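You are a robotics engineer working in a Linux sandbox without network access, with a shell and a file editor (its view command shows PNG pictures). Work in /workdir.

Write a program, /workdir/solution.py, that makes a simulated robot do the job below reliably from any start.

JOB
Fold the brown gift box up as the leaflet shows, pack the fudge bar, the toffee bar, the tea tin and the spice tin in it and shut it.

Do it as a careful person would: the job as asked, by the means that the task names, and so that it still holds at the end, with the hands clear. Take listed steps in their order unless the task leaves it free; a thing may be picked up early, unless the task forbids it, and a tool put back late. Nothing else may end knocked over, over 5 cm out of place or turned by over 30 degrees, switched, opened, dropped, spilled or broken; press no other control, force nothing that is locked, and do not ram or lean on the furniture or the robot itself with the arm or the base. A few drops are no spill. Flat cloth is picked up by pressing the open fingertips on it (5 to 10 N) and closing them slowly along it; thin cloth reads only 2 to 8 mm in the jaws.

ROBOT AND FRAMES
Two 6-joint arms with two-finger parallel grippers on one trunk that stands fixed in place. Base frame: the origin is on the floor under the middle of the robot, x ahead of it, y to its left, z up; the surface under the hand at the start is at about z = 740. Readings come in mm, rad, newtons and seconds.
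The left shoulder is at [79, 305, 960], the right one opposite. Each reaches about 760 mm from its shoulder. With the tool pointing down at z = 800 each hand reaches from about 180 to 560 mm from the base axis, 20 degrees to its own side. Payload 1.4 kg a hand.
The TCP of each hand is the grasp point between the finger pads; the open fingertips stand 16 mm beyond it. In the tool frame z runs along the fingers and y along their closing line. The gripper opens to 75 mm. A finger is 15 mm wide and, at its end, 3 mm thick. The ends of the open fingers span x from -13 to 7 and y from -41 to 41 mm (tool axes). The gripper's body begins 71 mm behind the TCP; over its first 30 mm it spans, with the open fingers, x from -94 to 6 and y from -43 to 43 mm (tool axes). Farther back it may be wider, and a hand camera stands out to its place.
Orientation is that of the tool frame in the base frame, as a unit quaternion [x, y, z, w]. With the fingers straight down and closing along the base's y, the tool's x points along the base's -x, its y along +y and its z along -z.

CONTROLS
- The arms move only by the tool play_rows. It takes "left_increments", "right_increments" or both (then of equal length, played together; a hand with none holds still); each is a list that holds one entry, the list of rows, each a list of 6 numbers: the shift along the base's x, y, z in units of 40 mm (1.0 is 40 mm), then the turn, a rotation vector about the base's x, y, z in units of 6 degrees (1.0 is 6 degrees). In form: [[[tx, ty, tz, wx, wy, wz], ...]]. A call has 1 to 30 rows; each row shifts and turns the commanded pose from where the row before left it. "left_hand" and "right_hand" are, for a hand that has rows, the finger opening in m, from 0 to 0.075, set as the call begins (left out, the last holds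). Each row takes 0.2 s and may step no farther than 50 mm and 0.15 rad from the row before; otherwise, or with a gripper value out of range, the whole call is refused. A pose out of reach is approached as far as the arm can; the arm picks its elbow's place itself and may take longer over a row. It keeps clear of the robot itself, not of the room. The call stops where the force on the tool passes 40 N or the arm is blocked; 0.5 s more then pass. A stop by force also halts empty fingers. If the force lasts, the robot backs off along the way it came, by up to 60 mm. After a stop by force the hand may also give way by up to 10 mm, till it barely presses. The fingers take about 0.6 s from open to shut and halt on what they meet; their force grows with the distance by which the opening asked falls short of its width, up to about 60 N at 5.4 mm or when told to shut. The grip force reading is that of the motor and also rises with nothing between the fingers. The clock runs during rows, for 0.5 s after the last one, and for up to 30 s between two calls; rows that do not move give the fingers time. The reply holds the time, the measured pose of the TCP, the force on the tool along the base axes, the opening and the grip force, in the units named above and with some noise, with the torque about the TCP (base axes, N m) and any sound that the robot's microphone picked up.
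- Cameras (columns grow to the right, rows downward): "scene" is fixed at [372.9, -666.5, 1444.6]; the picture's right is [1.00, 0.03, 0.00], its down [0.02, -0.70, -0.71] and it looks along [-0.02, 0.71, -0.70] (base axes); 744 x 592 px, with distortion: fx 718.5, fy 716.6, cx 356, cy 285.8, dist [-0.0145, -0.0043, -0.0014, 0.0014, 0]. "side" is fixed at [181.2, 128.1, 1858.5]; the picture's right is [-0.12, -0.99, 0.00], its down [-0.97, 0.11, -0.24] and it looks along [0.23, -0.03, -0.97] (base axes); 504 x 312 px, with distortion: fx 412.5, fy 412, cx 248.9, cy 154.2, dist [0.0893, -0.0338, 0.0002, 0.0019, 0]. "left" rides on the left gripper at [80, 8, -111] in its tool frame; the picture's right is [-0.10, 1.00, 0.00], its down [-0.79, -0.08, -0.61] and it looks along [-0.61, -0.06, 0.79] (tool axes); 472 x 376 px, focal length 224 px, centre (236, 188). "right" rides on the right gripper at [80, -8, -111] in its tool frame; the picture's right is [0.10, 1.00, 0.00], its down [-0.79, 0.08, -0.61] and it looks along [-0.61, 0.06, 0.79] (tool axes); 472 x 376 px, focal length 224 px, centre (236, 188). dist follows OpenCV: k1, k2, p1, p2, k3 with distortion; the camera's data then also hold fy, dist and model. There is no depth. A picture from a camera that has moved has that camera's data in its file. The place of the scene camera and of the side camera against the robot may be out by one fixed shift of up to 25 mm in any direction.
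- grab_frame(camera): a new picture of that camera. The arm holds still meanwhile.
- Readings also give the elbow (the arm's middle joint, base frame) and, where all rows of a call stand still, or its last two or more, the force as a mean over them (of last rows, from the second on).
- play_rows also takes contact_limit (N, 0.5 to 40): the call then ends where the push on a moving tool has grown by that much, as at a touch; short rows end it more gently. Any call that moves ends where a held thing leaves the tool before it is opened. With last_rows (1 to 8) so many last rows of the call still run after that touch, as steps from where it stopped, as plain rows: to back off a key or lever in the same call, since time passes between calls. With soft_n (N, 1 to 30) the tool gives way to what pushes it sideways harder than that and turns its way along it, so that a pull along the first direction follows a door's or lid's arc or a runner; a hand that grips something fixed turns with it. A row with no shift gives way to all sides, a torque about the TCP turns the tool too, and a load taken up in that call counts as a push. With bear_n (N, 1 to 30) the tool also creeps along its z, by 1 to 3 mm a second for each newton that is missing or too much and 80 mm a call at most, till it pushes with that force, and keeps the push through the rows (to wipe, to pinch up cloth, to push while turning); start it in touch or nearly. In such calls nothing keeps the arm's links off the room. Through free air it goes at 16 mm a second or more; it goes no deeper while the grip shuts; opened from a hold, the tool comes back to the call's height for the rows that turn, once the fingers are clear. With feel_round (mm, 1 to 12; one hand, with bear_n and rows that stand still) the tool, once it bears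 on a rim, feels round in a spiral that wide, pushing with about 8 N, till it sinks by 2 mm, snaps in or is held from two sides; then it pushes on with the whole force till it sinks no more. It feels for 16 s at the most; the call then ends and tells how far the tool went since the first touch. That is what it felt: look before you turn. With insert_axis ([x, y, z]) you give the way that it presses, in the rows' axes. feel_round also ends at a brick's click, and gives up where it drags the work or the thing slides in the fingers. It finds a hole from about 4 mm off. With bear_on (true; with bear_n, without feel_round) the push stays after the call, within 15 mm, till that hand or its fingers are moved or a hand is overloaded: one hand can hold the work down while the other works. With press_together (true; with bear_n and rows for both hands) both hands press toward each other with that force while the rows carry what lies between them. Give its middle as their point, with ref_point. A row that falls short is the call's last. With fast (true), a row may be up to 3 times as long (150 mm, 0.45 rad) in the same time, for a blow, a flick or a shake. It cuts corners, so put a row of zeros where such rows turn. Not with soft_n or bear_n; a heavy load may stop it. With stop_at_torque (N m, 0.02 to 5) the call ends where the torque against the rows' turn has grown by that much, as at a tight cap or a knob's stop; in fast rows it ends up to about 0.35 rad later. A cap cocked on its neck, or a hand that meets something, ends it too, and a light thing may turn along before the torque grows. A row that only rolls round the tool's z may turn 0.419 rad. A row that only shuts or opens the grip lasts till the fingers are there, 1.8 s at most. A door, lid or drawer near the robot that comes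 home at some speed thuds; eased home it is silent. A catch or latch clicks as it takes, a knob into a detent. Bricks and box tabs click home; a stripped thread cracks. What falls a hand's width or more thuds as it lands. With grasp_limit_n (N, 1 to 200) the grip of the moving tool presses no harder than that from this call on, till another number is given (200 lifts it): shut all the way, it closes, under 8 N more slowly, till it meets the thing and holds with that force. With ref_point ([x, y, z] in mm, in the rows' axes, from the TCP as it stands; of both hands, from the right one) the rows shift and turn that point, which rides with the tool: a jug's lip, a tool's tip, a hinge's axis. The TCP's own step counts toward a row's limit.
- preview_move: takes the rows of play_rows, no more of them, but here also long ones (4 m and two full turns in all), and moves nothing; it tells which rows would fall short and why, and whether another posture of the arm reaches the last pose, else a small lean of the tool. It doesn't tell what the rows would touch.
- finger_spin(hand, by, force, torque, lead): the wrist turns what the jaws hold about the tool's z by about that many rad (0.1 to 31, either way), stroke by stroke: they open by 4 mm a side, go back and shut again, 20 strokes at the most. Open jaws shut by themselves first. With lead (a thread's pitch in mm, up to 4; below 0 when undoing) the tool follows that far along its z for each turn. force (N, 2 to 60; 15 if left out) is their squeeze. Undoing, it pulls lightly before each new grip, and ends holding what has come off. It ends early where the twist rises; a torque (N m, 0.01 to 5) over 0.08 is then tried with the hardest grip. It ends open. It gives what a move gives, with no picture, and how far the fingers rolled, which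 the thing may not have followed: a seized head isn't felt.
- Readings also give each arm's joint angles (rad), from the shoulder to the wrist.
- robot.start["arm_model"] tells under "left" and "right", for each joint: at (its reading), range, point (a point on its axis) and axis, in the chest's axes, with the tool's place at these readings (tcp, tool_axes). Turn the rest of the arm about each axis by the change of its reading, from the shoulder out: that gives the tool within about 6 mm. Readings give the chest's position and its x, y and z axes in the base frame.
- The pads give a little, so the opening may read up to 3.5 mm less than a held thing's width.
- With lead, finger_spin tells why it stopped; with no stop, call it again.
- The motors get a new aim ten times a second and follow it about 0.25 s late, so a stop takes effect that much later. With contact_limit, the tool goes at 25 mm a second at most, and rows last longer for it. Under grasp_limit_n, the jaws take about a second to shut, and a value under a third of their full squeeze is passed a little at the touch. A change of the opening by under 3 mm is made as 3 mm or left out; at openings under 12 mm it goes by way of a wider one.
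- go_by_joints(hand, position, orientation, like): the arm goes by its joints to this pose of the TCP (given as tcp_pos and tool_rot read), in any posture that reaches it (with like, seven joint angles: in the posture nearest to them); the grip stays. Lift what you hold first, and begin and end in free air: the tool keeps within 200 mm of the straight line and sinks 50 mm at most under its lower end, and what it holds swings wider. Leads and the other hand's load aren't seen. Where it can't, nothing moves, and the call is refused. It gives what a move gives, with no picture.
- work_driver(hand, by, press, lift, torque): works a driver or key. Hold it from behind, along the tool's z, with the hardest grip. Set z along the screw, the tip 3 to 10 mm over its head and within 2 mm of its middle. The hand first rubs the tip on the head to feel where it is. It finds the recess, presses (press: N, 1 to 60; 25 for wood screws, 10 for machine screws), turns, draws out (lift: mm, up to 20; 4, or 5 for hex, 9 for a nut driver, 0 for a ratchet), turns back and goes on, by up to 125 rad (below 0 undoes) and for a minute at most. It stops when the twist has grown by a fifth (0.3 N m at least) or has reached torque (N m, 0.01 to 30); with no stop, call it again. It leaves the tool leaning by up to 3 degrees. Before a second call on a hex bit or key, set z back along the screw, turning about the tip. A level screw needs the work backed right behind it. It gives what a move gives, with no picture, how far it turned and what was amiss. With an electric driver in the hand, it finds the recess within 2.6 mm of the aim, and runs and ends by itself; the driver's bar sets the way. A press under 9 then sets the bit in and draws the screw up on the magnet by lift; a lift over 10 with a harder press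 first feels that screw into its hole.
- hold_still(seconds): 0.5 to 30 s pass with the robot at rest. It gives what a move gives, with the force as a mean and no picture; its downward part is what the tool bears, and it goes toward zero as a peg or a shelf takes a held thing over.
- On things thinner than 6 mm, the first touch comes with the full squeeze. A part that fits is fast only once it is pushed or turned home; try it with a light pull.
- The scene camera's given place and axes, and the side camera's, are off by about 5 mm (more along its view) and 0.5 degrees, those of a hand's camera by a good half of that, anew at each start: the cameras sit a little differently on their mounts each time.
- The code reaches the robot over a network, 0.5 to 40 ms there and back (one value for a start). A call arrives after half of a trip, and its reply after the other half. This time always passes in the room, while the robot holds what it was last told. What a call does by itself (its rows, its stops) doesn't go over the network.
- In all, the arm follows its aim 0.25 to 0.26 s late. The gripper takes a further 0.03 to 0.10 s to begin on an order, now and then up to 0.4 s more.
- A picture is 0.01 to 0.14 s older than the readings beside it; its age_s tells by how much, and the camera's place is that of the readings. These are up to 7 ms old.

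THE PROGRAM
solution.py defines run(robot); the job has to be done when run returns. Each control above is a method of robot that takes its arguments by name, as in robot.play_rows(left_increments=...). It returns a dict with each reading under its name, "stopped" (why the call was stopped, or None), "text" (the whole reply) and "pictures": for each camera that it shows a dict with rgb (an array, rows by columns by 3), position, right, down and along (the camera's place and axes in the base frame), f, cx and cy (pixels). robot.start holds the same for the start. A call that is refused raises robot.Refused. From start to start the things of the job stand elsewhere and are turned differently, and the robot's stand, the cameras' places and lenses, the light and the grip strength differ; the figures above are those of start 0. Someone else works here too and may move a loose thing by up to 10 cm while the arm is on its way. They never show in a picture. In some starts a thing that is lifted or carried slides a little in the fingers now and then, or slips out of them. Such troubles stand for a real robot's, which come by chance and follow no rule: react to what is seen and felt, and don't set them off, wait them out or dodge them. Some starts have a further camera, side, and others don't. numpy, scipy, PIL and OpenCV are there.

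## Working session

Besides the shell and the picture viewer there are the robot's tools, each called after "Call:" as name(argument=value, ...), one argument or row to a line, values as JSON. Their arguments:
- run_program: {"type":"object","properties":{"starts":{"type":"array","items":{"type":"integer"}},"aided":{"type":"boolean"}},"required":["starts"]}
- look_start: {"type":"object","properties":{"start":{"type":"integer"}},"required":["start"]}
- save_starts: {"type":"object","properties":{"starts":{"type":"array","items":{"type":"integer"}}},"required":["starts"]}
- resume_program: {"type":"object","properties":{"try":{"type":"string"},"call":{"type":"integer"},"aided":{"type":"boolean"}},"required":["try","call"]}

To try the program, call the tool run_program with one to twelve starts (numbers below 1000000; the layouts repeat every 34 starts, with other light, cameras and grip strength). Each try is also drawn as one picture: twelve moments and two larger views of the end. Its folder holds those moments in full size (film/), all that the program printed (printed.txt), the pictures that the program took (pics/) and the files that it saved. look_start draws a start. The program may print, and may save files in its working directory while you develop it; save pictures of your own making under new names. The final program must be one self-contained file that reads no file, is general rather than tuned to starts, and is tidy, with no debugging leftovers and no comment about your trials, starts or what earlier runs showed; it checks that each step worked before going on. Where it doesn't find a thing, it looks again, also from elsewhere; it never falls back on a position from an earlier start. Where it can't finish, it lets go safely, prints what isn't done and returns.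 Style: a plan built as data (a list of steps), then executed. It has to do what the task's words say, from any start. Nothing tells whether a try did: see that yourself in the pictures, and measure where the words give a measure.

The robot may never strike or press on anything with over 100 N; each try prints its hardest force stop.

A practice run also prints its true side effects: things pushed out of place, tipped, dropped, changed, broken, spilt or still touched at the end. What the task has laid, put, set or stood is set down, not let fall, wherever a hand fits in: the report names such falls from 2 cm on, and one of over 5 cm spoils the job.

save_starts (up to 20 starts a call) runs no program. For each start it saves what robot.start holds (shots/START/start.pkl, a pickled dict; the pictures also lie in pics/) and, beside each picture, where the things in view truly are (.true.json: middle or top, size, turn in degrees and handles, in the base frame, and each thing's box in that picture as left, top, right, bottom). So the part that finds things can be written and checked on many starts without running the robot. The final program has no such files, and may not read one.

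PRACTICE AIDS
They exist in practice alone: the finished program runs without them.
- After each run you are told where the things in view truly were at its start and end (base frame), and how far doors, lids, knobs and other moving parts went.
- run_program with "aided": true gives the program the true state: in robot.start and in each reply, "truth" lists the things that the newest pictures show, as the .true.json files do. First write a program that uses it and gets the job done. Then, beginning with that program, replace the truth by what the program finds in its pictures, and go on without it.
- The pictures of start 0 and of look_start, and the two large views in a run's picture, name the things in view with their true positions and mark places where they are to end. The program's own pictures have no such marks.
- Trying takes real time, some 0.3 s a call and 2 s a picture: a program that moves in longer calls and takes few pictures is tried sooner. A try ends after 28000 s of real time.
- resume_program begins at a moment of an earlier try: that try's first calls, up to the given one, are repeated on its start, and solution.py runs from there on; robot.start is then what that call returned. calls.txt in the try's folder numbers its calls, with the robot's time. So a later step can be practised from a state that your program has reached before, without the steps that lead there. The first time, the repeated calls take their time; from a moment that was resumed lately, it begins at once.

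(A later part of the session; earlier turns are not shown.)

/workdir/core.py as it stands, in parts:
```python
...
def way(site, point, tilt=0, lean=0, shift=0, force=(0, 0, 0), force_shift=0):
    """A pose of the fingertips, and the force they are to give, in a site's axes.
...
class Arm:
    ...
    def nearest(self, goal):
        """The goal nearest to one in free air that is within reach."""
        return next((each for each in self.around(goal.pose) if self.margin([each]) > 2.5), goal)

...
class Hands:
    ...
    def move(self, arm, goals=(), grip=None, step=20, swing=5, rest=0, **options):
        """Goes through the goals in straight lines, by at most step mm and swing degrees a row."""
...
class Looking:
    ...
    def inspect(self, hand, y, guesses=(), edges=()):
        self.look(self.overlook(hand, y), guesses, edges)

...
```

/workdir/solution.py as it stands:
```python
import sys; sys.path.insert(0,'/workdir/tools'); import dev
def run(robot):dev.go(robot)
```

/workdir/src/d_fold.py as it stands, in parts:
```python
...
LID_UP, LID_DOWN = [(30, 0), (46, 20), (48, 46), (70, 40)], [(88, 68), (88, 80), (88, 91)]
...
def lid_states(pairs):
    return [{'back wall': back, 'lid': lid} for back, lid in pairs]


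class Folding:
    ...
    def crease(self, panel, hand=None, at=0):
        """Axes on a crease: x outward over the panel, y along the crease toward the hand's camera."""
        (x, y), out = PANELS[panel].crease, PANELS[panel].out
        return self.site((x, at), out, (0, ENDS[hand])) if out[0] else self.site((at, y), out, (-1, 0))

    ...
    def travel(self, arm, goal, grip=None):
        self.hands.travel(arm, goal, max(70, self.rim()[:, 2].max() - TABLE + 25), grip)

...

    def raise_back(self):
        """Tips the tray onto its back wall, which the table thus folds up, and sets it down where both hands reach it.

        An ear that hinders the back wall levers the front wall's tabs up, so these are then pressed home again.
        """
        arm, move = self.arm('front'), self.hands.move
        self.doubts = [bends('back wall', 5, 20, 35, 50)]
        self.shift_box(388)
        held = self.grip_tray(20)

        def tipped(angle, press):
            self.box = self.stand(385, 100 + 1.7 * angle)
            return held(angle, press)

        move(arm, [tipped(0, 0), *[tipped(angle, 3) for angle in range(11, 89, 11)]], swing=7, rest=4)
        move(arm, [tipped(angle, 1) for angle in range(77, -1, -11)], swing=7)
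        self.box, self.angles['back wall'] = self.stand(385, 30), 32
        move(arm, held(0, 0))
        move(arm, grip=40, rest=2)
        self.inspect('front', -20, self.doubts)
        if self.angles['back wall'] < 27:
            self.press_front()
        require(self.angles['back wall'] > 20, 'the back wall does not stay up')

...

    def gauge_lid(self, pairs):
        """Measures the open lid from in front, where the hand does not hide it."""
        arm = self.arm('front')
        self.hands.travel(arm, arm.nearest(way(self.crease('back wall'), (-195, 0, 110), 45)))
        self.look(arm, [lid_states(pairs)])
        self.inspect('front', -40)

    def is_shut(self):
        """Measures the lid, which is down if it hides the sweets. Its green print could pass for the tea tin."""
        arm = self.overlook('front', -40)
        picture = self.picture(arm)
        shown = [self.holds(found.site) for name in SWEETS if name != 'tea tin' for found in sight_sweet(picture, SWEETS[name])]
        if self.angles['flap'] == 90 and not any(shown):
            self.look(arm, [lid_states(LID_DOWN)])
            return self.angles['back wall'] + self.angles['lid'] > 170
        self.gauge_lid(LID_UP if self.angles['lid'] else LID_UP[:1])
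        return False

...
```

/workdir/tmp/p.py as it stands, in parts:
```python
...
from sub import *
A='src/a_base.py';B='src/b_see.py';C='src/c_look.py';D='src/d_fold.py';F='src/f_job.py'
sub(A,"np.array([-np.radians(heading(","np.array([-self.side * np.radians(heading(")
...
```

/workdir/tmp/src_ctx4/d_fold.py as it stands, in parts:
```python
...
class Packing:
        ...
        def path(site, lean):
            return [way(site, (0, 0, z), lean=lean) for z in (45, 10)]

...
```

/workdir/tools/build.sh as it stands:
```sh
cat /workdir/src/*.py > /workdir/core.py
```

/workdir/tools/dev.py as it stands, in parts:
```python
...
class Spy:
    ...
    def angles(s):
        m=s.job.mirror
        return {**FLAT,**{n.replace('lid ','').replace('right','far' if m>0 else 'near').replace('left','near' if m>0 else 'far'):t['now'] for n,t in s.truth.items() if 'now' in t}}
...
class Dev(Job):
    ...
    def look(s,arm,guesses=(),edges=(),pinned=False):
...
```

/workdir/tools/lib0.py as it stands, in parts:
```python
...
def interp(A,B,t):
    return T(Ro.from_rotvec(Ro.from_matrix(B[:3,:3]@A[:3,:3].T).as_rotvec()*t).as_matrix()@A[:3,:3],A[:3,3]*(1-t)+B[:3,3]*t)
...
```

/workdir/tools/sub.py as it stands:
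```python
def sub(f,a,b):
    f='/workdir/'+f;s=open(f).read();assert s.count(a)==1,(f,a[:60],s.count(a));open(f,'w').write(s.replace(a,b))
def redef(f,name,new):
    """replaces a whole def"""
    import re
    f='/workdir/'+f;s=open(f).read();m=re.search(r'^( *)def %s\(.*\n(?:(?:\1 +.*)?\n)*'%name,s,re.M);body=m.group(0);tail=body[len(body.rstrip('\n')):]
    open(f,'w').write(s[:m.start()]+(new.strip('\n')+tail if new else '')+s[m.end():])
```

```bash
cd /workdir && export OMP_NUM_THREADS=1 && python3 - <<'EOF'
import sys,re; sys.path.insert(0,'tools')
from sub import sub
f='src/d_fold.py'
sub(f,'''    def gauge_lid(self, pairs):
        """Measures the open lid from in front, where the hand does not hide it."""
        arm = self.arm('front')
        self.hands.travel(arm, arm.nearest(way(self.crease('back wall'), (-195, 0, 110), 45)))
        self.look(arm, [lid_states(pairs)])
        self.inspect('front', -40)

''','')
sub(f,"""    def raise_back(self):
""",'''    def gauge_lid(self, guesses):
        """Measures the back wall and the open lid from in front, where the hand does not hide them."""
        arm = self.arm('front')
        self.hands.travel(arm, arm.nearest(way(self.crease('back wall'), (-195, 0, 110), 45)))
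        self.look(arm, guesses)
        self.inspect('front', -40)

    def raise_back(self):
''')
sub(f,"self.gauge_lid(LID_UP if self.angles['lid'] else LID_UP[:1])","self.gauge_lid([lid_states(LID_UP if self.angles['lid'] else LID_UP[:1])])")
sub(f,"""        self.inspect('front', -20, self.doubts)
        if self.angles['back wall'] < 27:""","""        self.inspect('front', -20, self.doubts)
        self.gauge_lid(self.doubts)
        if self.angles['back wall'] < 27:""")
EOF
sh tools/build.sh; printf "import sys; sys.path.insert(0,'/workdir/tools'); import dev\ndef run(robot):dev.go(robot,resume=('077_start246',15),until=15)\n" > solution.py; sed -n '86,110p' tools/dev.py | grep -n -E "until|resume" | cut -c1-200
```

```text
1:def go(robot,resume=None,until=99,crutch=False,exact=True):
3:    if resume:
4:        first=resume[1];d,j.hands.arms,R.n,R.truth=pickle.load(open('/workdir/runs/%s/ck_%d.pkl'%resume,'rb'));j.__dict__.update(d)
9:        for i,step in list(enumerate(PLAN))[first:until]:
20:            if until>=len(PLAN):j.let_go();R.say('DONE',*[f'{ab(k)}:{a:.0f}' for k,a in R.angles().items() if abs(a-90)>3 and k!='floor'])
```

```bash
cd /workdir && sed -i 's/until=15/until=16/' solution.py
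```

```text
(no output)
```

Call:
resume_program(
  try="077_start246",
  call=500,
  aided=true,
)

```text
start 246: the program ran to its end; ended at 798 s after 63 calls; force stops 0; side effects: none; picture: runs/078_start246/film.png
truly, at the start (base frame, mm): brown gift box middle [443.0, 122.0, 741.0], turned 18.0 degrees; fudge bar middle [390.0, 560.0, 751.0], turned 86.0 degrees; brown gift box inside top [442.0, 123.0, 743.0], turned 18.0 degrees; toffee bar middle [482.0, -229.0, 751.0], turned 98.0 degrees; tea tin middle [482.0, 494.0, 751.0], turned 131.0 degrees; spice tin middle [469.0, -140.0, 751.0], turned 117.0 degrees; brown gift box left lid wing middle [285.0, 289.0, 741.0], turned to 0.0 degrees (shut 90.0, open 0.0); brown gift box lid middle [380.0, 316.0, 741.0], turned to 0.0 degrees (shut 90.0, open 0.0); brown gift box left back ear middle [306.0, 187.0, 741.0], turned to 0.0 degrees (shut 90.0, open 0.0); brown gift box lid flap middle [351.0, 406.0, 741.0], turned to 0.0 degrees (shut 90.0, open 0.0); brown gift box back wall middle [410.0, 222.0, 741.0], turned to -0.0 degrees (shut 90.0, open 0.0); brown gift box right lid wing middle [473.0, 350.0, 741.0], turned to 0.0 degrees (shut 90.0, open 0.0); brown gift box right back ear middle [515.0, 255.0, 741.0], turned to 0.0 degrees (shut 90.0, open 0.0); brown gift box left side middle [338.0, 88.0, 741.0], turned to -0.0 degrees (shut 90.0, open 0.0); brown gift box right side middle [547.0, 156.0, 741.0], turned to -0.0 degrees (shut 90.0, open 0.0); brown gift box left front ear middle [371.0, -12.0, 741.0], turned to -0.0 degrees (shut 90.0, open 0.0)
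truly, at the end (base frame, mm): brown gift box middle [387.0, -33.0, 741.0], turned -1.0 degrees; fudge bar middle [390.0, 560.0, 751.0], turned 86.0 degrees; brown gift box inside top [387.0, -32.0, 743.0], turned -1.0 degrees; toffee bar middle [471.0, -520.0, 751.0], turned -28.0 degrees; tea tin middle [482.0, 494.0, 751.0], turned 131.0 degrees; spice tin middle [422.0, -401.0, 751.0], turned 73.0 degrees; brown gift box wall top middle [386.0, -109.0, 793.0], turned to 89.6 degrees (shut 90.0, open 0.0); brown gift box inner wall middle [386.0, -106.0, 767.0], turned to 89.6 degrees (shut 90.0, open 0.0); brown gift box front wall middle [386.0, -113.0, 767.0], turned to 89.4 degrees (shut 90.0, open 0.0); brown gift box right front ear middle [441.0, -110.0, 767.0], turned to 89.6 degrees (shut 90.0, open 0.0); brown gift box left front ear middle [332.0, -109.0, 767.0], turned to 89.6 degrees (shut 90.0, open 0.0); brown gift box right side middle [471.0, -34.0, 767.0], turned to 89.7 degrees (shut 90.0, open 0.0); brown gift box left side middle [303.0, -32.0, 767.0], turned to 91.0 degrees (shut 90.0, open 0.0); brown gift box lid flap middle [389.0, 213.0, 865.0], turned to 68.8 degrees (shut 90.0, open 0.0); brown gift box right back ear middle [443.0, 43.0, 767.0], turned to 87.2 degrees (shut 90.0, open 0.0); brown gift box left back ear middle [333.0, 44.0, 767.0], turned to 87.3 degrees (shut 90.0, open 0.0)
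truly, parts that move: brown gift box left lid wing turns from 90 (shut) to 0 (open) degrees: 0 at the start, 0 to 172 on the way, 93.4 at the end; brown gift box lid turns from 90 (shut) to 0 (open) degrees: 0 at the start, -1.8 to 1.7 on the way, 0 at the end; brown gift box left back ear turns from 90 (shut) to 0 (open) degrees: 0 at the start, -72 to 171.8 on the way, 87.3 at the end; brown gift box lid flap turns from 90 (shut) to 0 (open) degrees: 0 at the start, 0 to 134.2 on the way, 68.8 at the end; brown gift box back wall turns from 90 (shut) to 0 (open) degrees: -0 at the start, -1.7 to 87.4 on the way, 31.3 at the end; brown gift box right lid wing turns from 90 (shut) to 0 (open) degrees: 0 at the start, 0 to 172 on the way, 93.7 at the end; brown gift box right back ear turns from 90 (shut) to 0 (open) degrees: 0 at the start, -76.3 to 171.9 on the way, 87.2 at the end; brown gift box left side turns from 90 (shut) to 0 (open) degrees: -0 at the start, -0 to 159.4 on the way, 91 at the end
```

```bash
cd /workdir && d=$(ls -d runs/* | tail -1); grep -E "raise_ba|gauge_li|grip_tra:99|!!" $d/trace.txt | cut -c1-170
```

```text
505 grip_tra:996 r e-1,-2,0 F1,-1,3 w40 
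506 grip_tra:997 r e-2,-2,-1 F0,-1,1 w2 B:(382,-99,0,0)
507 raise_ba:1245 r e2,14,7 F-2,0,8 w2 B:(387,-149,0,24) BW:24
508 raise_ba:1246 r e5,2,8 F-2,-3,10 w2 B:(389,-99,-1,0) BW:8
509 raise_ba:1248 r e9,4,8 F-2,-5,6 w2 B:(394,-26,0,2)
510 raise_ba:1249 r e5,3,3 F-2,-2,1 w40 
   look 514 inspect:779<raise_ba err 1,2,0 BW 17/7 VISION
515 gauge_li:1227 r e-2,-1,-1 F4,-1,-1 w0 
   look 517 gauge_li:1228 err 0,0,0 BW 7/7
   look 520 inspect:779<gauge_li err 0,1,0
!! 523 fold the back wall up: the back wall does not stay up
537 grip_tra:996 r e-3,-2,-2 F0,0,2 w40 
538 grip_tra:997 r e-3,-2,-2 F1,-1,1 w2 B:(390,-26,0,0)
548 grip_tra:996 r e-1,-1,0 F0,0,2 w40 
549 grip_tra:997 r e-2,0,-1 F0,-1,2 w2 
550 raise_ba:1245 r e0,2,2 F-1,-2,3 w2 B:(386,-169,1,87) BW:87 nbe:90
551 raise_ba:1246 r e-2,-1,0 F1,0,4 w2 B:(381,-102,0,0) BW:32 nbe:87
552 raise_ba:1248 r e3,0,-1 F-1,-3,3 w2 B:(387,-32,0,0)
553 raise_ba:1249 r e5,3,1 F0,-1,2 w40 
   look 557 inspect:779<raise_ba err 0,5,1 BW 40/31 VISION
558 gauge_li:1227 r e0,0,0 F5,0,-2 w0 
   look 560 gauge_li:1228 err 0,-1,0 BW 31/31
   look 563 inspect:779<gauge_li err 0,1,0
```

```bash
cd /workdir && export OMP_NUM_THREADS=1 && cp src/d_fold.py /tmp/d_fold_before_ramp.py && python3 - <<'EOF'
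import sys; sys.path.insert(0,'tools')
from sub import sub
sub('src/d_fold.py',"move(arm, [tipped(0, 0), *[tipped(angle, 3) for angle in range(11, 89, 11)]], swing=7, rest=4)",
 "move(arm, [tipped(angle, np.interp(angle, (33, 88), (-2, 3))) for angle in range(0, 89, 11)], swing=7, rest=4)")
EOF
sh tools/build.sh; cat solution.py
```

```text
import sys; sys.path.insert(0,'/workdir/tools'); import dev
def run(robot):dev.go(robot,resume=('077_start246',15),until=16)
```

Call:
resume_program(
  try="077_start246",
  call=500,
  aided=true,
)

```text
start 246: the program ran to its end; ended at 738 s after 20 calls; force stops 0; side effects: none; picture: runs/079_start246/film.png
truly, at the start (base frame, mm): brown gift box middle [443.0, 122.0, 741.0], turned 18.0 degrees; fudge bar middle [390.0, 560.0, 751.0], turned 86.0 degrees; brown gift box inside top [442.0, 123.0, 743.0], turned 18.0 degrees; toffee bar middle [482.0, -229.0, 751.0], turned 98.0 degrees; tea tin middle [482.0, 494.0, 751.0], turned 131.0 degrees; spice tin middle [469.0, -140.0, 751.0], turned 117.0 degrees; brown gift box left lid wing middle [285.0, 289.0, 741.0], turned to 0.0 degrees (shut 90.0, open 0.0); brown gift box lid middle [380.0, 316.0, 741.0], turned to 0.0 degrees (shut 90.0, open 0.0); brown gift box left back ear middle [306.0, 187.0, 741.0], turned to 0.0 degrees (shut 90.0, open 0.0); brown gift box lid flap middle [351.0, 406.0, 741.0], turned to 0.0 degrees (shut 90.0, open 0.0); brown gift box back wall middle [410.0, 222.0, 741.0], turned to -0.0 degrees (shut 90.0, open 0.0); brown gift box right lid wing middle [473.0, 350.0, 741.0], turned to 0.0 degrees (shut 90.0, open 0.0); brown gift box right back ear middle [515.0, 255.0, 741.0], turned to 0.0 degrees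 (shut 90.0, open 0.0); brown gift box left side middle [338.0, 88.0, 741.0], turned to -0.0 degrees (shut 90.0, open 0.0); brown gift box right side middle [547.0, 156.0, 741.0], turned to -0.0 degrees (shut 90.0, open 0.0); brown gift box left front ear middle [371.0, -12.0, 741.0], turned to -0.0 degrees (shut 90.0, open 0.0)
truly, at the end (base frame, mm): brown gift box middle [386.0, -30.0, 741.0], turned 0.0 degrees; fudge bar middle [390.0, 560.0, 751.0], turned 86.0 degrees; brown gift box inside top [386.0, -28.0, 743.0], turned 0.0 degrees; toffee bar middle [471.0, -520.0, 751.0], turned -28.0 degrees; tea tin middle [482.0, 494.0, 751.0], turned 131.0 degrees; spice tin middle [422.0, -401.0, 751.0], turned 73.0 degrees; brown gift box wall top middle [385.0, -106.0, 793.0], turned to 89.5 degrees (shut 90.0, open 0.0); brown gift box inner wall middle [385.0, -102.0, 767.0], turned to 89.7 degrees (shut 90.0, open 0.0); brown gift box front wall middle [385.0, -110.0, 767.0], turned to 89.4 degrees (shut 90.0, open 0.0); brown gift box right side middle [470.0, -31.0, 767.0], turned to 89.7 degrees (shut 90.0, open 0.0); brown gift box left side middle [302.0, -30.0, 767.0], turned to 90.5 degrees (shut 90.0, open 0.0); brown gift box lid flap middle [387.0, 215.0, 866.0], turned to 68.9 degrees (shut 90.0, open 0.0); brown gift box right back ear middle [442.0, 47.0, 767.0], turned to 87.2 degrees (shut 90.0, open 0.0); brown gift box left back ear middle [331.0, 47.0, 767.0], turned to 87.1 degrees (shut 90.0, open 0.0); brown gift box back wall middle [386.0, 71.0, 755.0], turned to 31.6 degrees (shut 90.0, open 0.0); brown gift box left lid wing middle [309.0, 149.0, 825.0], turned to 93.5 degrees (shut 90.0, open 0.0)
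truly, parts that move: brown gift box left lid wing turns from 90 (shut) to 0 (open) degrees: 0 at the start, 0 to 93.5 on the way, 93.5 at the end; brown gift box lid turns from 90 (shut) to 0 (open) degrees: 0 at the start, -0.3 to 0 on the way, -0.3 at the end; brown gift box left back ear turns from 90 (shut) to 0 (open) degrees: 0 at the start, 0 to 89.5 on the way, 87.1 at the end; brown gift box lid flap turns from 90 (shut) to 0 (open) degrees: 0 at the start, 0 to 68.9 on the way, 68.9 at the end; brown gift box back wall turns from 90 (shut) to 0 (open) degrees: -0 at the start, -0 to 87.3 on the way, 31.6 at the end; brown gift box right lid wing turns from 90 (shut) to 0 (open) degrees: 0 at the start, 0 to 93.8 on the way, 93.8 at the end; brown gift box right back ear turns from 90 (shut) to 0 (open) degrees: 0 at the start, 0 to 89.4 on the way, 87.2 at the end; brown gift box left side turns from 90 (shut) to 0 (open) degrees: -0 at the start, -0 to 90.5 on the way, 90.5 at the end
```

```bash
cd /workdir && d=$(ls -d runs/* | tail -1); echo $d; grep -E "raise_ba|gauge_li|grip_tra:99|!!" $d/trace.txt | cut -c1-170
```

```text
runs/079_start246
505 grip_tra:996 r e-2,-2,-1 F0,-1,2 w40 
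506 grip_tra:997 r e-2,-2,0 F0,-1,1 w2 B:(382,-99,0,0)
507 raise_ba:1245 r e1,2,5 F-1,-2,4 w2 B:(388,-169,1,87) BW:87 nbe:90
508 raise_ba:1246 r e0,1,0 F-1,0,4 w2 B:(384,-97,0,0) BW:32 nbe:87
509 raise_ba:1248 r e1,1,-1 F-3,-4,2 w2 B:(386,-28,0,0)
510 raise_ba:1249 r e2,1,-1 F-1,-1,1 w40 
   look 514 inspect:779<raise_ba err 0,6,0 BW 38/32
515 gauge_li:1227 r e-1,0,-2 F5,0,0 w0 
   look 517 gauge_li:1228 err 0,-1,0 BW 33/32
   look 520 inspect:779<gauge_li err 0,1,0
```

```bash
cd /workdir && cp core.py solution.py && cp core.py solution_080.py && python3 -m py_compile solution.py && diff solution_076.py solution.py | grep -c '^[<>]'
```

```text
48
```

Call:
run_program(
  starts=[247,248,249,250,251,252,253,254,255,256,257,258],
)

```text
start 247: the program ran to its end; ended at 808 s after 540 calls; force stops 0; side effects: none; picture: runs/080_start247/film.png
truly, at the start (base frame, mm): brown gift box middle [439.0, 117.0, 741.0], turned 164.0 degrees; fudge bar middle [443.0, 497.0, 751.0], turned 90.0 degrees; brown gift box inside top [438.0, 115.0, 743.0], turned 164.0 degrees; toffee bar middle [547.0, -190.0, 751.0], turned -177.0 degrees; tea tin middle [572.0, 417.0, 751.0], turned 175.0 degrees; spice tin middle [453.0, -269.0, 751.0], turned 86.0 degrees; brown gift box lid flap middle [355.0, -170.0, 741.0], turned to 0.0 degrees (shut 90.0, open 0.0); brown gift box right front ear middle [363.0, 249.0, 741.0], turned to -0.0 degrees (shut 90.0, open 0.0); brown gift box lid middle [381.0, -79.0, 741.0], turned to -0.0 degrees (shut 90.0, open 0.0); brown gift box left lid wing middle [475.0, -110.0, 741.0], turned to 0.0 degrees (shut 90.0, open 0.0); brown gift box right lid wing middle [285.0, -54.0, 741.0], turned to 0.0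 degrees (shut 90.0, open 0.0); brown gift box inner wall middle [484.0, 273.0, 741.0], turned to -0.0 degrees (shut 90.0, open 0.0)
truly, at the end (base frame, mm): brown gift box middle [385.0, 32.0, 741.0], turned -179.0 degrees; fudge bar middle [349.0, 60.0, 754.0], turned -89.0 degrees; brown gift box inside top [385.0, 31.0, 743.0], turned -179.0 degrees; toffee bar middle [420.0, 2.0, 754.0], turned -89.0 degrees; tea tin middle [420.0, 65.0, 754.0], turned 66.0 degrees; spice tin middle [350.0, -8.0, 754.0], turned 167.0 degrees; brown gift box wall top middle [384.0, 108.0, 793.0], turned to 89.3 degrees (shut 90.0, open 0.0); brown gift box right front ear middle [330.0, 107.0, 767.0], turned to 89.6 degrees (shut 90.0, open 0.0); brown gift box front wall middle [384.0, 112.0, 767.0], turned to 89.4 degrees (shut 90.0, open 0.0); brown gift box inner wall middle [384.0, 104.0, 767.0], turned to 89.9 degrees (shut 90.0, open 0.0); brown gift box lid flap middle [384.0, 100.0, 773.0], turned to 87.6 degrees (shut 90.0, open 0.0); brown gift box left front ear middle [439.0, 109.0, 767.0], turned to 89.6 degrees (shut 90.0, open 0.0); brown gift box right back ear middle [331.0, -45.0, 767.0], turned to 89.5 degrees (shut 90.0, open 0.0); brown gift box back wall middle [387.0, -48.0, 767.0], turned to 87.5 degrees (shut 90.0, open 0.0); brown gift box lid middle [385.0, 25.0, 793.0], turned to 92.0 degrees (shut 90.0, open 0.0); brown gift box right lid wing middle [307.0, 27.0, 774.0], turned to 92.7 degrees (shut 90.0, open 0.0)
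truly, parts that move: brown gift box lid flap turns from 90 (shut) to 0 (open) degrees: 0 at the start, 0 to 131.5 on the way, 87.6 at the end; brown gift box right front ear turns from 90 (shut) to 0 (open) degrees: -0 at the start, -77.3 to 171.9 on the way, 89.6 at the end; brown gift box lid turns from 90 (shut) to 0 (open) degrees: -0 at the start, -1.2 to 93.7 on the way, 92 at the end; brown gift box left lid wing turns from 90 (shut) to 0 (open) degrees: 0 at the start, 0 to 172 on the way, 93.2 at the end; brown gift box right lid wing turns from 90 (shut) to 0 (open) degrees: 0 at the start, 0 to 172 on the way, 92.7 at the end; brown gift box inner wall turns from 90 (shut) to 0 (open) degrees: -0 at the start, -0 to 113.4 on the way, 89.9 at the end; brown gift box wall top turns from 90 (shut) to 0 (open) degrees: -0 at the start, -0 to 98 on the way, 89.3 at the end; brown gift box front wall turns from 90 (shut) to 0 (open) degrees: -0 at the start, -0 to 90.5 on the way, 89.4 at the end
The box is folded, packed and shut.

start 248: the program ran to its end; ended at 856 s after 575 calls; force stops 0; side effects: none; picture: runs/080_start248/film.png
truly, at the start (base frame, mm): brown gift box middle [396.0, 134.0, 741.0], turned 5.0 degrees; fudge bar middle [525.0, 446.0, 751.0], turned -61.0 degrees; brown gift box inside top [396.0, 136.0, 743.0], turned 5.0 degrees; toffee bar middle [386.0, -196.0, 751.0], turned -25.0 degrees; tea tin middle [316.0, 513.0, 751.0], turned -8.0 degrees; spice tin middle [367.0, -388.0, 751.0], turned 88.0 degrees; brown gift box left back ear middle [277.0, 228.0, 741.0], turned to 0.0 degrees (shut 90.0, open 0.0); brown gift box left front ear middle [296.0, 20.0, 741.0], turned to -0.0 degrees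 (shut 90.0, open 0.0); brown gift box left lid wing middle [278.0, 332.0, 741.0], turned to 0.0 degrees (shut 90.0, open 0.0); brown gift box back wall middle [386.0, 238.0, 741.0], turned to -0.0 degrees (shut 90.0, open 0.0); brown gift box lid middle [377.0, 338.0, 741.0], turned to 0.0 degrees (shut 90.0, open 0.0); brown gift box left side middle [287.0, 124.0, 741.0], turned to -0.0 degrees (shut 90.0, open 0.0); brown gift box inner wall middle [411.0, -27.0, 741.0], turned to -0.0 degrees (shut 90.0, open 0.0); brown gift box wall top middle [408.0, 1.0, 741.0], turned to -0.0 degrees (shut 90.0, open 0.0); brown gift box front wall middle [406.0, 30.0, 741.0], turned to -0.0 degrees (shut 90.0, open 0.0); brown gift box lid flap middle [369.0, 432.0, 741.0], turned to 0.0 degrees (shut 90.0, open 0.0)
truly, at the end (base frame, mm): brown gift box middle [384.0, -29.0, 741.0], turned 0.0 degrees; fudge bar middle [419.0, 5.0, 754.0], turned -89.0 degrees; brown gift box inside top [384.0, -27.0, 743.0], turned 0.0 degrees; toffee bar middle [347.0, -61.0, 754.0], turned 91.0 degrees; tea tin middle [345.0, 8.0, 754.0], turned -142.0 degrees; spice tin middle [419.0, -63.0, 754.0], turned -164.0 degrees; brown gift box wall top middle [384.0, -105.0, 793.0], turned to 89.2 degrees (shut 90.0, open 0.0); brown gift box left front ear middle [329.0, -105.0, 767.0], turned to 89.6 degrees (shut 90.0, open 0.0); brown gift box front wall middle [384.0, -108.0, 767.0], turned to 89.4 degrees (shut 90.0, open 0.0); brown gift box inner wall middle [384.0, -101.0, 767.0], turned to 90.0 degrees (shut 90.0, open 0.0); brown gift box lid flap middle [384.0, -96.0, 772.0], turned to 87.5 degrees (shut 90.0, open 0.0); brown gift box right front ear middle [439.0, -104.0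, 767.0], turned to 89.6 degrees (shut 90.0, open 0.0); brown gift box left back ear middle [328.0, 47.0, 767.0], turned to 89.4 degrees (shut 90.0, open 0.0); brown gift box back wall middle [384.0, 52.0, 767.0], turned to 87.5 degrees (shut 90.0, open 0.0); brown gift box lid middle [384.0, -21.0, 793.0], turned to 92.1 degrees (shut 90.0, open 0.0); brown gift box left lid wing middle [305.0, -25.0, 773.0], turned to 92.7 degrees (shut 90.0, open 0.0)
truly, parts that move: brown gift box left back ear turns from 90 (shut) to 0 (open) degrees: 0 at the start, -71.2 to 169.7 on the way, 89.4 at the end; brown gift box left front ear turns from 90 (shut) to 0 (open) degrees: -0 at the start, -71.2 to 169.8 on the way, 89.6 at the end; brown gift box left lid wing turns from 90 (shut) to 0 (open) degrees: 0 at the start, 0 to 172 on the way, 92.7 at the end; brown gift box back wall turns from 90 (shut) to 0 (open) degrees: -0 at the start, -1.8 to 90.5 on the way, 87.5 at the end; brown gift box lid turns from 90 (shut) to 0 (open) degrees: 0 at the start, -1 to 92.1 on the way, 92.1 at the end; brown gift box left side turns from 90 (shut) to 0 (open) degrees: -0 at the start, -0 to 159.3 on the way, 89.7 at the end; brown gift box inner wall turns from 90 (shut) to 0 (open) degrees: -0 at the start, -0 to 109.8 on the way, 90 at the end; brown gift box wall top turns from 90 (shut) to 0 (open) degrees: -0 at the start, -0 to 97.9 on the way, 89.2 at the end
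find the box: the right hand was held up
The box is folded, packed and shut.

start 249: the program ran to its end; ended at 861 s after 578 calls; force stops 0; side effects: none; picture: runs/080_start249/film.png
truly, at the start (base frame, mm): brown gift box middle [453.0, 37.0, 741.0], turned -153.0 degrees; fudge bar middle [328.0, 367.0, 751.0], turned 136.0 degrees; brown gift box inside top [454.0, 36.0, 743.0], turned -153.0 degrees; toffee bar middle [347.0, -279.0, 751.0], turned -11.0 degrees; tea tin middle [450.0, 433.0, 751.0], turned -53.0 degrees; spice tin middle [282.0, -441.0, 751.0], turned 99.0 degrees; brown gift box right back ear middle [403.0, -105.0, 741.0], turned to 0.0 degrees (shut 90.0, open 0.0); brown gift box right side middle [356.0, -12.0, 741.0], turned to -0.0 degrees (shut 90.0, open 0.0); brown gift box right lid wing middle [459.0, -193.0, 741.0], turned to 0.0 degrees (shut 90.0, open 0.0); brown gift box back wall middle [501.0, -56.0, 741.0], turned to -0.0 degrees (shut 90.0, open 0.0); brown gift box right front ear middle [308.0, 81.0, 741.0], turned to -0.0 degrees (shut 90.0, open 0.0); brown gift box inner wall middle [380.0, 182.0, 741.0], turned to -0.0 degrees (shut 90.0, open 0.0); brown gift box wall top middle [393.0, 156.0, 741.0], turned to -0.0 degrees (shut 90.0, open 0.0); brown gift box front wall middle [406.0, 131.0, 741.0], turned to -0.0 degrees (shut 90.0, open 0.0); brown gift box lid middle [546.0, -145.0, 741.0], turned to 0.0 degrees (shut 90.0, open 0.0); brown gift box left front ear middle [504.0, 180.0, 741.0], turned to -0.0 degrees (shut 90.0, open 0.0)
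truly, at the end (base frame, mm): brown gift box middle [387.0, 30.0, 741.0], turned -180.0 degrees; fudge bar middle [352.0, 58.0, 754.0], turned 90.0 degrees; brown gift box inside top [387.0, 29.0, 743.0], turned -180.0 degrees; toffee bar middle [420.0, -4.0, 754.0], turned 90.0 degrees; spice tin middle [350.0, -11.0, 754.0], turned -114.0 degrees; brown gift box wall top middle [387.0, 106.0, 793.0], turned to 89.3 degrees (shut 90.0, open 0.0); brown gift box right front ear middle [332.0, 106.0, 767.0], turned to 89.6 degrees (shut 90.0, open 0.0); brown gift box front wall middle [387.0, 110.0, 767.0], turned to 89.4 degrees (shut 90.0, open 0.0); brown gift box lid flap middle [387.0, 98.0, 773.0], turned to 87.8 degrees (shut 90.0, open 0.0); brown gift box inner wall middle [387.0, 103.0, 767.0], turned to 89.9 degrees (shut 90.0, open 0.0); brown gift box left front ear middle [442.0, 107.0, 767.0], turned to 89.6 degrees (shut 90.0, open 0.0); brown gift box back wall middle [388.0, -50.0, 767.0], turned to 87.5 degrees (shut 90.0, open 0.0); brown gift box lid middle [387.0, 23.0, 793.0], turned to 91.8 degrees (shut 90.0, open 0.0); brown gift box right lid wing middle [309.0, 26.0, 774.0], turned to 93.2 degrees (shut 90.0, open 0.0); brown gift box right side middle [303.0, 30.0, 767.0], turned to 89.8 degrees (shut 90.0, open 0.0); brown gift box left back ear middle [443.0, -45.0, 767.0], turned to 89.4 degrees (shut 90.0, open 0.0)
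truly, parts that move: brown gift box right back ear turns from 90 (shut) to 0 (open) degrees: 0 at the start, -78 to 171.8 on the way, 89.4 at the end; brown gift box right side turns from 90 (shut) to 0 (open) degrees: -0 at the start, -0 to 161 on the way, 89.8 at the end; brown gift box right lid wing turns from 90 (shut) to 0 (open) degrees: 0 at the start, 0 to 172 on the way, 93.2 at the end; brown gift box back wall turns from 90 (shut) to 0 (open) degrees: -0 at the start, -1.7 to 90.6 on the way, 87.5 at the end; brown gift box right front ear turns from 90 (shut) to 0 (open) degrees: -0 at the start, -78.1 to 169 on the way, 89.6 at the end; brown gift box inner wall turns from 90 (shut) to 0 (open) degrees: -0 at the start, -0 to 114.8 on the way, 89.9 at the end; brown gift box wall top turns from 90 (shut) to 0 (open) degrees: -0 at the start, -0 to 98 on the way, 89.3 at the end; brown gift box front wall turns from 90 (shut) to 0 (open) degrees: -0 at the start, -0 to 90.5 on the way, 89.4 at the end
The box is folded, packed and shut.

start 250: the program ran to its end; ended at 848 s after 590 calls; force stops 1, the hardest at 40 N; side effects: none; picture: runs/080_start250/film.png
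truly, at the start (base frame, mm): brown gift box middle [460.0, 65.0, 741.0], turned 143.0 degrees; fudge bar middle [503.0, 307.0, 751.0], turned 139.0 degrees; brown gift box inside top [459.0, 63.0, 743.0], turned 143.0 degrees; toffee bar middle [711.0, -298.0, 751.0], turned -97.0 degrees; tea tin middle [629.0, 309.0, 751.0], turned -63.0 degrees; spice tin middle [515.0, -340.0, 751.0], turned 26.0 degrees; brown gift box right front ear middle [437.0, 215.0, 741.0], turned to -0.0 degrees (shut 90.0, open 0.0); brown gift box lid flap middle [278.0, -173.0, 741.0], turned to 0.0 degrees (shut 90.0, open 0.0); brown gift box left lid wing middle [413.0, -160.0, 741.0], turned to 0.0 degrees (shut 90.0, open 0.0)
truly, at the end (base frame, mm): brown gift box middle [385.0, 30.0, 741.0], turned -179.0 degrees; fudge bar middle [348.0, 56.0, 754.0], turned 91.0 degrees; brown gift box inside top [385.0, 28.0, 743.0], turned -179.0 degrees; toffee bar middle [419.0, -3.0, 754.0], turned -89.0 degrees; tea tin middle [421.0, 64.0, 754.0], turned -150.0 degrees; spice tin middle [349.0, -11.0, 754.0], turned 123.0 degrees; brown gift box wall top middle [384.0, 106.0, 793.0], turned to 89.6 degrees (shut 90.0, open 0.0); brown gift box right front ear middle [329.0, 105.0, 767.0], turned to 89.6 degrees (shut 90.0, open 0.0); brown gift box front wall middle [384.0, 109.0, 767.0], turned to 89.4 degrees (shut 90.0, open 0.0); brown gift box lid flap middle [384.0, 97.0, 773.0], turned to 87.8 degrees (shut 90.0, open 0.0); brown gift box inner wall middle [384.0, 102.0, 767.0], turned to 89.6 degrees (shut 90.0, open 0.0); brown gift box left front ear middle [439.0, 106.0, 767.0], turned to 89.6 degrees (shut 90.0, open 0.0); brown gift box right back ear middle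 [330.0, -47.0, 767.0], turned to 89.5 degrees (shut 90.0, open 0.0); brown gift box back wall middle [385.0, -51.0, 767.0], turned to 87.5 degrees (shut 90.0, open 0.0); brown gift box lid middle [385.0, 22.0, 793.0], turned to 91.8 degrees (shut 90.0, open 0.0); brown gift box right lid wing middle [306.0, 25.0, 774.0], turned to 91.1 degrees (shut 90.0, open 0.0)
truly, parts that move: brown gift box right front ear turns from 90 (shut) to 0 (open) degrees: -0 at the start, -77.9 to 170.7 on the way, 89.6 at the end; brown gift box lid flap turns from 90 (shut) to 0 (open) degrees: 0 at the start, 0 to 133.5 on the way, 87.8 at the end; brown gift box left lid wing turns from 90 (shut) to 0 (open) degrees: 0 at the start, 0 to 172 on the way, 93 at the end; brown gift box right side turns from 90 (shut) to 0 (open) degrees: -0 at the start, -0 to 160.9 on the way, 90.4 at the end; brown gift box wall top turns from 90 (shut) to 0 (open) degrees: -0 at the start, -0 to 98 on the way, 89.6 at the end; brown gift box front wall turns from 90 (shut) to 0 (open) degrees: -0 at the start, -0.2 to 90.5 on the way, 89.4 at the end; brown gift box inner wall turns from 90 (shut) to 0 (open) degrees: -0 at the start, -0 to 114.6 on the way, 89.6 at the end; brown gift box right back ear turns from 90 (shut) to 0 (open) degrees: 0 at the start, -77.9 to 171.9 on the way, 89.5 at the end
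The box is folded, packed and shut.

start 251: the program ran to its end; ended at 953 s after 662 calls; force stops 0; side effects: none; picture: runs/080_start251/film.png
truly, at the start (base frame, mm): brown gift box middle [456.0, 40.0, 741.0], turned -44.0 degrees; fudge bar middle [650.0, 379.0, 751.0], turned 25.0 degrees; brown gift box inside top [457.0, 41.0, 743.0], turned -44.0 degrees; toffee bar middle [365.0, -286.0, 751.0], turned 74.0 degrees; tea tin middle [437.0, 303.0, 751.0], turned -140.0 degrees; spice tin middle [550.0, -225.0, 751.0], turned 171.0 degrees; brown gift box inner wall middle [343.0, -77.0, 741.0], turned to -0.0 degrees (shut 90.0, open 0.0); brown gift box wall top middle [363.0, -57.0, 741.0], turned to -0.0 degrees (shut 90.0, open 0.0); brown gift box front wall middle [383.0, -36.0, 741.0], turned to -0.0 degrees (shut 90.0, open 0.0); brown gift box left front ear middle [304.0, 40.0, 741.0], turned to -0.0 degrees (shut 90.0, open 0.0); brown gift box right front ear middle [462.0, -112.0, 741.0], turned to -0.0 degrees (shut 90.0, open 0.0); brown gift box left side middle [377.0, 116.0, 741.0], turned to -0.0 degrees (shut 90.0, open 0.0); brown gift box right side middle [535.0, -36.0, 741.0], turned to -0.0 degrees (shut 90.0, open 0.0); brown gift box left back ear middle [449.0, 191.0, 741.0], turned to 0.0 degrees (shut 90.0, open 0.0); brown gift box back wall middle [528.0, 115.0, 741.0], turned to -0.0 degrees (shut 90.0, open 0.0); brown gift box right back ear middle [607.0, 39.0, 741.0], turned to 0.0 degrees (shut 90.0, open 0.0)
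truly, at the end (base frame, mm): brown gift box middle [386.0, -33.0, 741.0], turned 0.0 degrees; fudge bar middle [422.0, -2.0, 754.0], turned -91.0 degrees; brown gift box inside top [386.0, -31.0, 743.0], turned 0.0 degrees; toffee bar middle [351.0, -63.0, 754.0], turned 89.0 degrees; tea tin middle [351.0, 7.0, 754.0], turned 125.0 degrees; spice tin middle [423.0, -65.0, 754.0], turned -117.0 degrees; brown gift box wall top middle [385.0, -109.0, 793.0], turned to 90.0 degrees (shut 90.0, open 0.0); brown gift box left front ear middle [331.0, -108.0, 767.0], turned to 89.6 degrees (shut 90.0, open 0.0); brown gift box front wall middle [385.0, -112.0, 767.0], turned to 89.4 degrees (shut 90.0, open 0.0); brown gift box lid flap middle [385.0, -100.0, 773.0], turned to 87.8 degrees (shut 90.0, open 0.0); brown gift box inner wall middle [385.0, -105.0, 767.0], turned to 89.2 degrees (shut 90.0, open 0.0); brown gift box right front ear middle [440.0, -109.0, 767.0], turned to 89.6 degrees (shut 90.0, open 0.0); brown gift box left back ear middle [331.0, 44.0, 767.0], turned to 89.5 degrees (shut 90.0, open 0.0); brown gift box back wall middle [386.0, 48.0, 767.0], turned to 87.5 degrees (shut 90.0, open 0.0); brown gift box lid middle [386.0, -25.0, 793.0], turned to 91.8 degrees (shut 90.0, open 0.0); brown gift box left lid wing middle [307.0, -28.0, 774.0], turned to 92.8 degrees (shut 90.0, open 0.0)
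truly, parts that move: brown gift box inner wall turns from 90 (shut) to 0 (open) degrees: -0 at the start, -0 to 110 on the way, 89.2 at the end; brown gift box wall top turns from 90 (shut) to 0 (open) degrees: -0 at the start, -0 to 98 on the way, 90 at the end; brown gift box front wall turns from 90 (shut) to 0 (open) degrees: -0 at the start, -0 to 90.5 on the way, 89.4 at the end; brown gift box left front ear turns from 90 (shut) to 0 (open) degrees: -0 at the start, -77.2 to 170.8 on the way, 89.6 at the end; brown gift box right front ear turns from 90 (shut) to 0 (open) degrees: -0 at the start, -77 to 171.1 on the way, 89.6 at the end; brown gift box left side turns from 90 (shut) to 0 (open) degrees: -0 at the start, -0 to 160.8 on the way, 90.1 at the end; brown gift box right side turns from 90 (shut) to 0 (open) degrees: -0 at the start, -0 to 160.8 on the way, 89.6 at the end; brown gift box left back ear turns from 90 (shut) to 0 (open) degrees: 0 at the start, -77.2 to 169.5 on the way, 89.5 at the end
The box is folded, packed and shut.

start 252: the program ran to its end; ended at 867 s after 578 calls; force stops 0; side effects: none; picture: runs/080_start252/film.png
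truly, at the start (base frame, mm): brown gift box middle [468.0, -61.0, 741.0], turned 145.0 degrees; fudge bar middle [551.0, 259.0, 751.0], turned -104.0 degrees; brown gift box inside top [467.0, -62.0, 743.0], turned 145.0 degrees; toffee bar middle [445.0, -437.0, 751.0], turned 138.0 degrees; tea tin middle [422.0, 381.0, 751.0], turned -106.0 degrees; spice tin middle [279.0, -388.0, 751.0], turned 41.0 degrees; brown gift box lid middle [351.0, -229.0, 741.0], turned to 0.0 degrees (shut 90.0, open 0.0); brown gift box right lid wing middle [268.0, -175.0, 741.0], turned to 0.0 degrees (shut 90.0, open 0.0); brown gift box lid flap middle [297.0, -306.0, 741.0], turned to 0.0 degrees (shut 90.0, open 0.0); brown gift box back wall middle [408.0, -147.0, 741.0], turned to -0.0 degrees (shut 90.0, open 0.0); brown gift box left lid wing middle [431.0, -288.0, 741.0], turned to 0.0 degrees (shut 90.0, open 0.0); brown gift box right back ear middle [319.0, -84.0, 741.0], turned to 0.0 degrees (shut 90.0, open 0.0); brown gift box left back ear middle [498.0, -209.0, 741.0], turned to 0.0 degrees (shut 90.0, open 0.0); brown gift box right side middle [378.0, 2.0, 741.0], turned to -0.0 degrees (shut 90.0, open 0.0); brown gift box left side middle [558.0, -124.0, 741.0], turned to -0.0 degrees (shut 90.0, open 0.0); brown gift box front wall middle [528.0, 25.0, 741.0], turned to -0.0 degrees (shut 90.0, open 0.0)
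truly, at the end (base frame, mm): brown gift box middle [386.0, 27.0, 741.0], turned -180.0 degrees; fudge bar middle [349.0, 55.0, 754.0], turned 90.0 degrees; brown gift box inside top [386.0, 25.0, 743.0], turned -180.0 degrees; toffee bar middle [419.0, -7.0, 754.0], turned -90.0 degrees; tea tin middle [421.0, 59.0, 754.0], turned 154.0 degrees; spice tin middle [350.0, -12.0, 754.0], turned 173.0 degrees; brown gift box wall top middle [386.0, 103.0, 793.0], turned to 89.6 degrees (shut 90.0, open 0.0); brown gift box right front ear middle [331.0, 103.0, 767.0], turned to 89.6 degrees (shut 90.0, open 0.0); brown gift box front wall middle [386.0, 106.0, 767.0], turned to 89.4 degrees (shut 90.0, open 0.0); brown gift box inner wall middle [386.0, 99.0, 767.0], turned to 89.6 degrees (shut 90.0, open 0.0); brown gift box lid flap middle [386.0, 95.0, 773.0], turned to 87.7 degrees (shut 90.0, open 0.0); brown gift box left front ear middle [440.0, 103.0, 767.0], turned to 89.6 degrees (shut 90.0, open 0.0); brown gift box right back ear middle [331.0, -49.0, 767.0], turned to 89.5 degrees (shut 90.0, open 0.0); brown gift box back wall middle [386.0, -53.0, 767.0], turned to 87.5 degrees (shut 90.0, open 0.0); brown gift box lid middle [386.0, 20.0, 793.0], turned to 91.9 degrees (shut 90.0, open 0.0); brown gift box right lid wing middle [307.0, 23.0, 774.0], turned to 92.6 degrees (shut 90.0, open 0.0)
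truly, parts that move: brown gift box lid turns from 90 (shut) to 0 (open) degrees: 0 at the start, -1 to 92.5 on the way, 91.9 at the end; brown gift box right lid wing turns from 90 (shut) to 0 (open) degrees: 0 at the start, 0 to 172 on the way, 92.6 at the end; brown gift box lid flap turns from 90 (shut) to 0 (open) degrees: 0 at the start, 0 to 131.6 on the way, 87.7 at the end; brown gift box back wall turns from 90 (shut) to 0 (open) degrees: -0 at the start, -1.7 to 90.5 on the way, 87.5 at the end; brown gift box left lid wing turns from 90 (shut) to 0 (open) degrees: 0 at the start, 0 to 172 on the way, 93 at the end; brown gift box right back ear turns from 90 (shut) to 0 (open) degrees: 0 at the start, -78.1 to 168.9 on the way, 89.5 at the end; brown gift box left back ear turns from 90 (shut) to 0 (open) degrees: 0 at the start, -72.5 to 171.8 on the way, 89.4 at the end; brown gift box right side turns from 90 (shut) to 0 (open) degrees: -0 at the start, -0 to 161 on the way, 90.5 at the end
The box is folded, packed and shut.

start 253: the program ran to its end; ended at 950 s after 649 calls; force stops 0; side effects: none; picture: runs/080_start253/film.png
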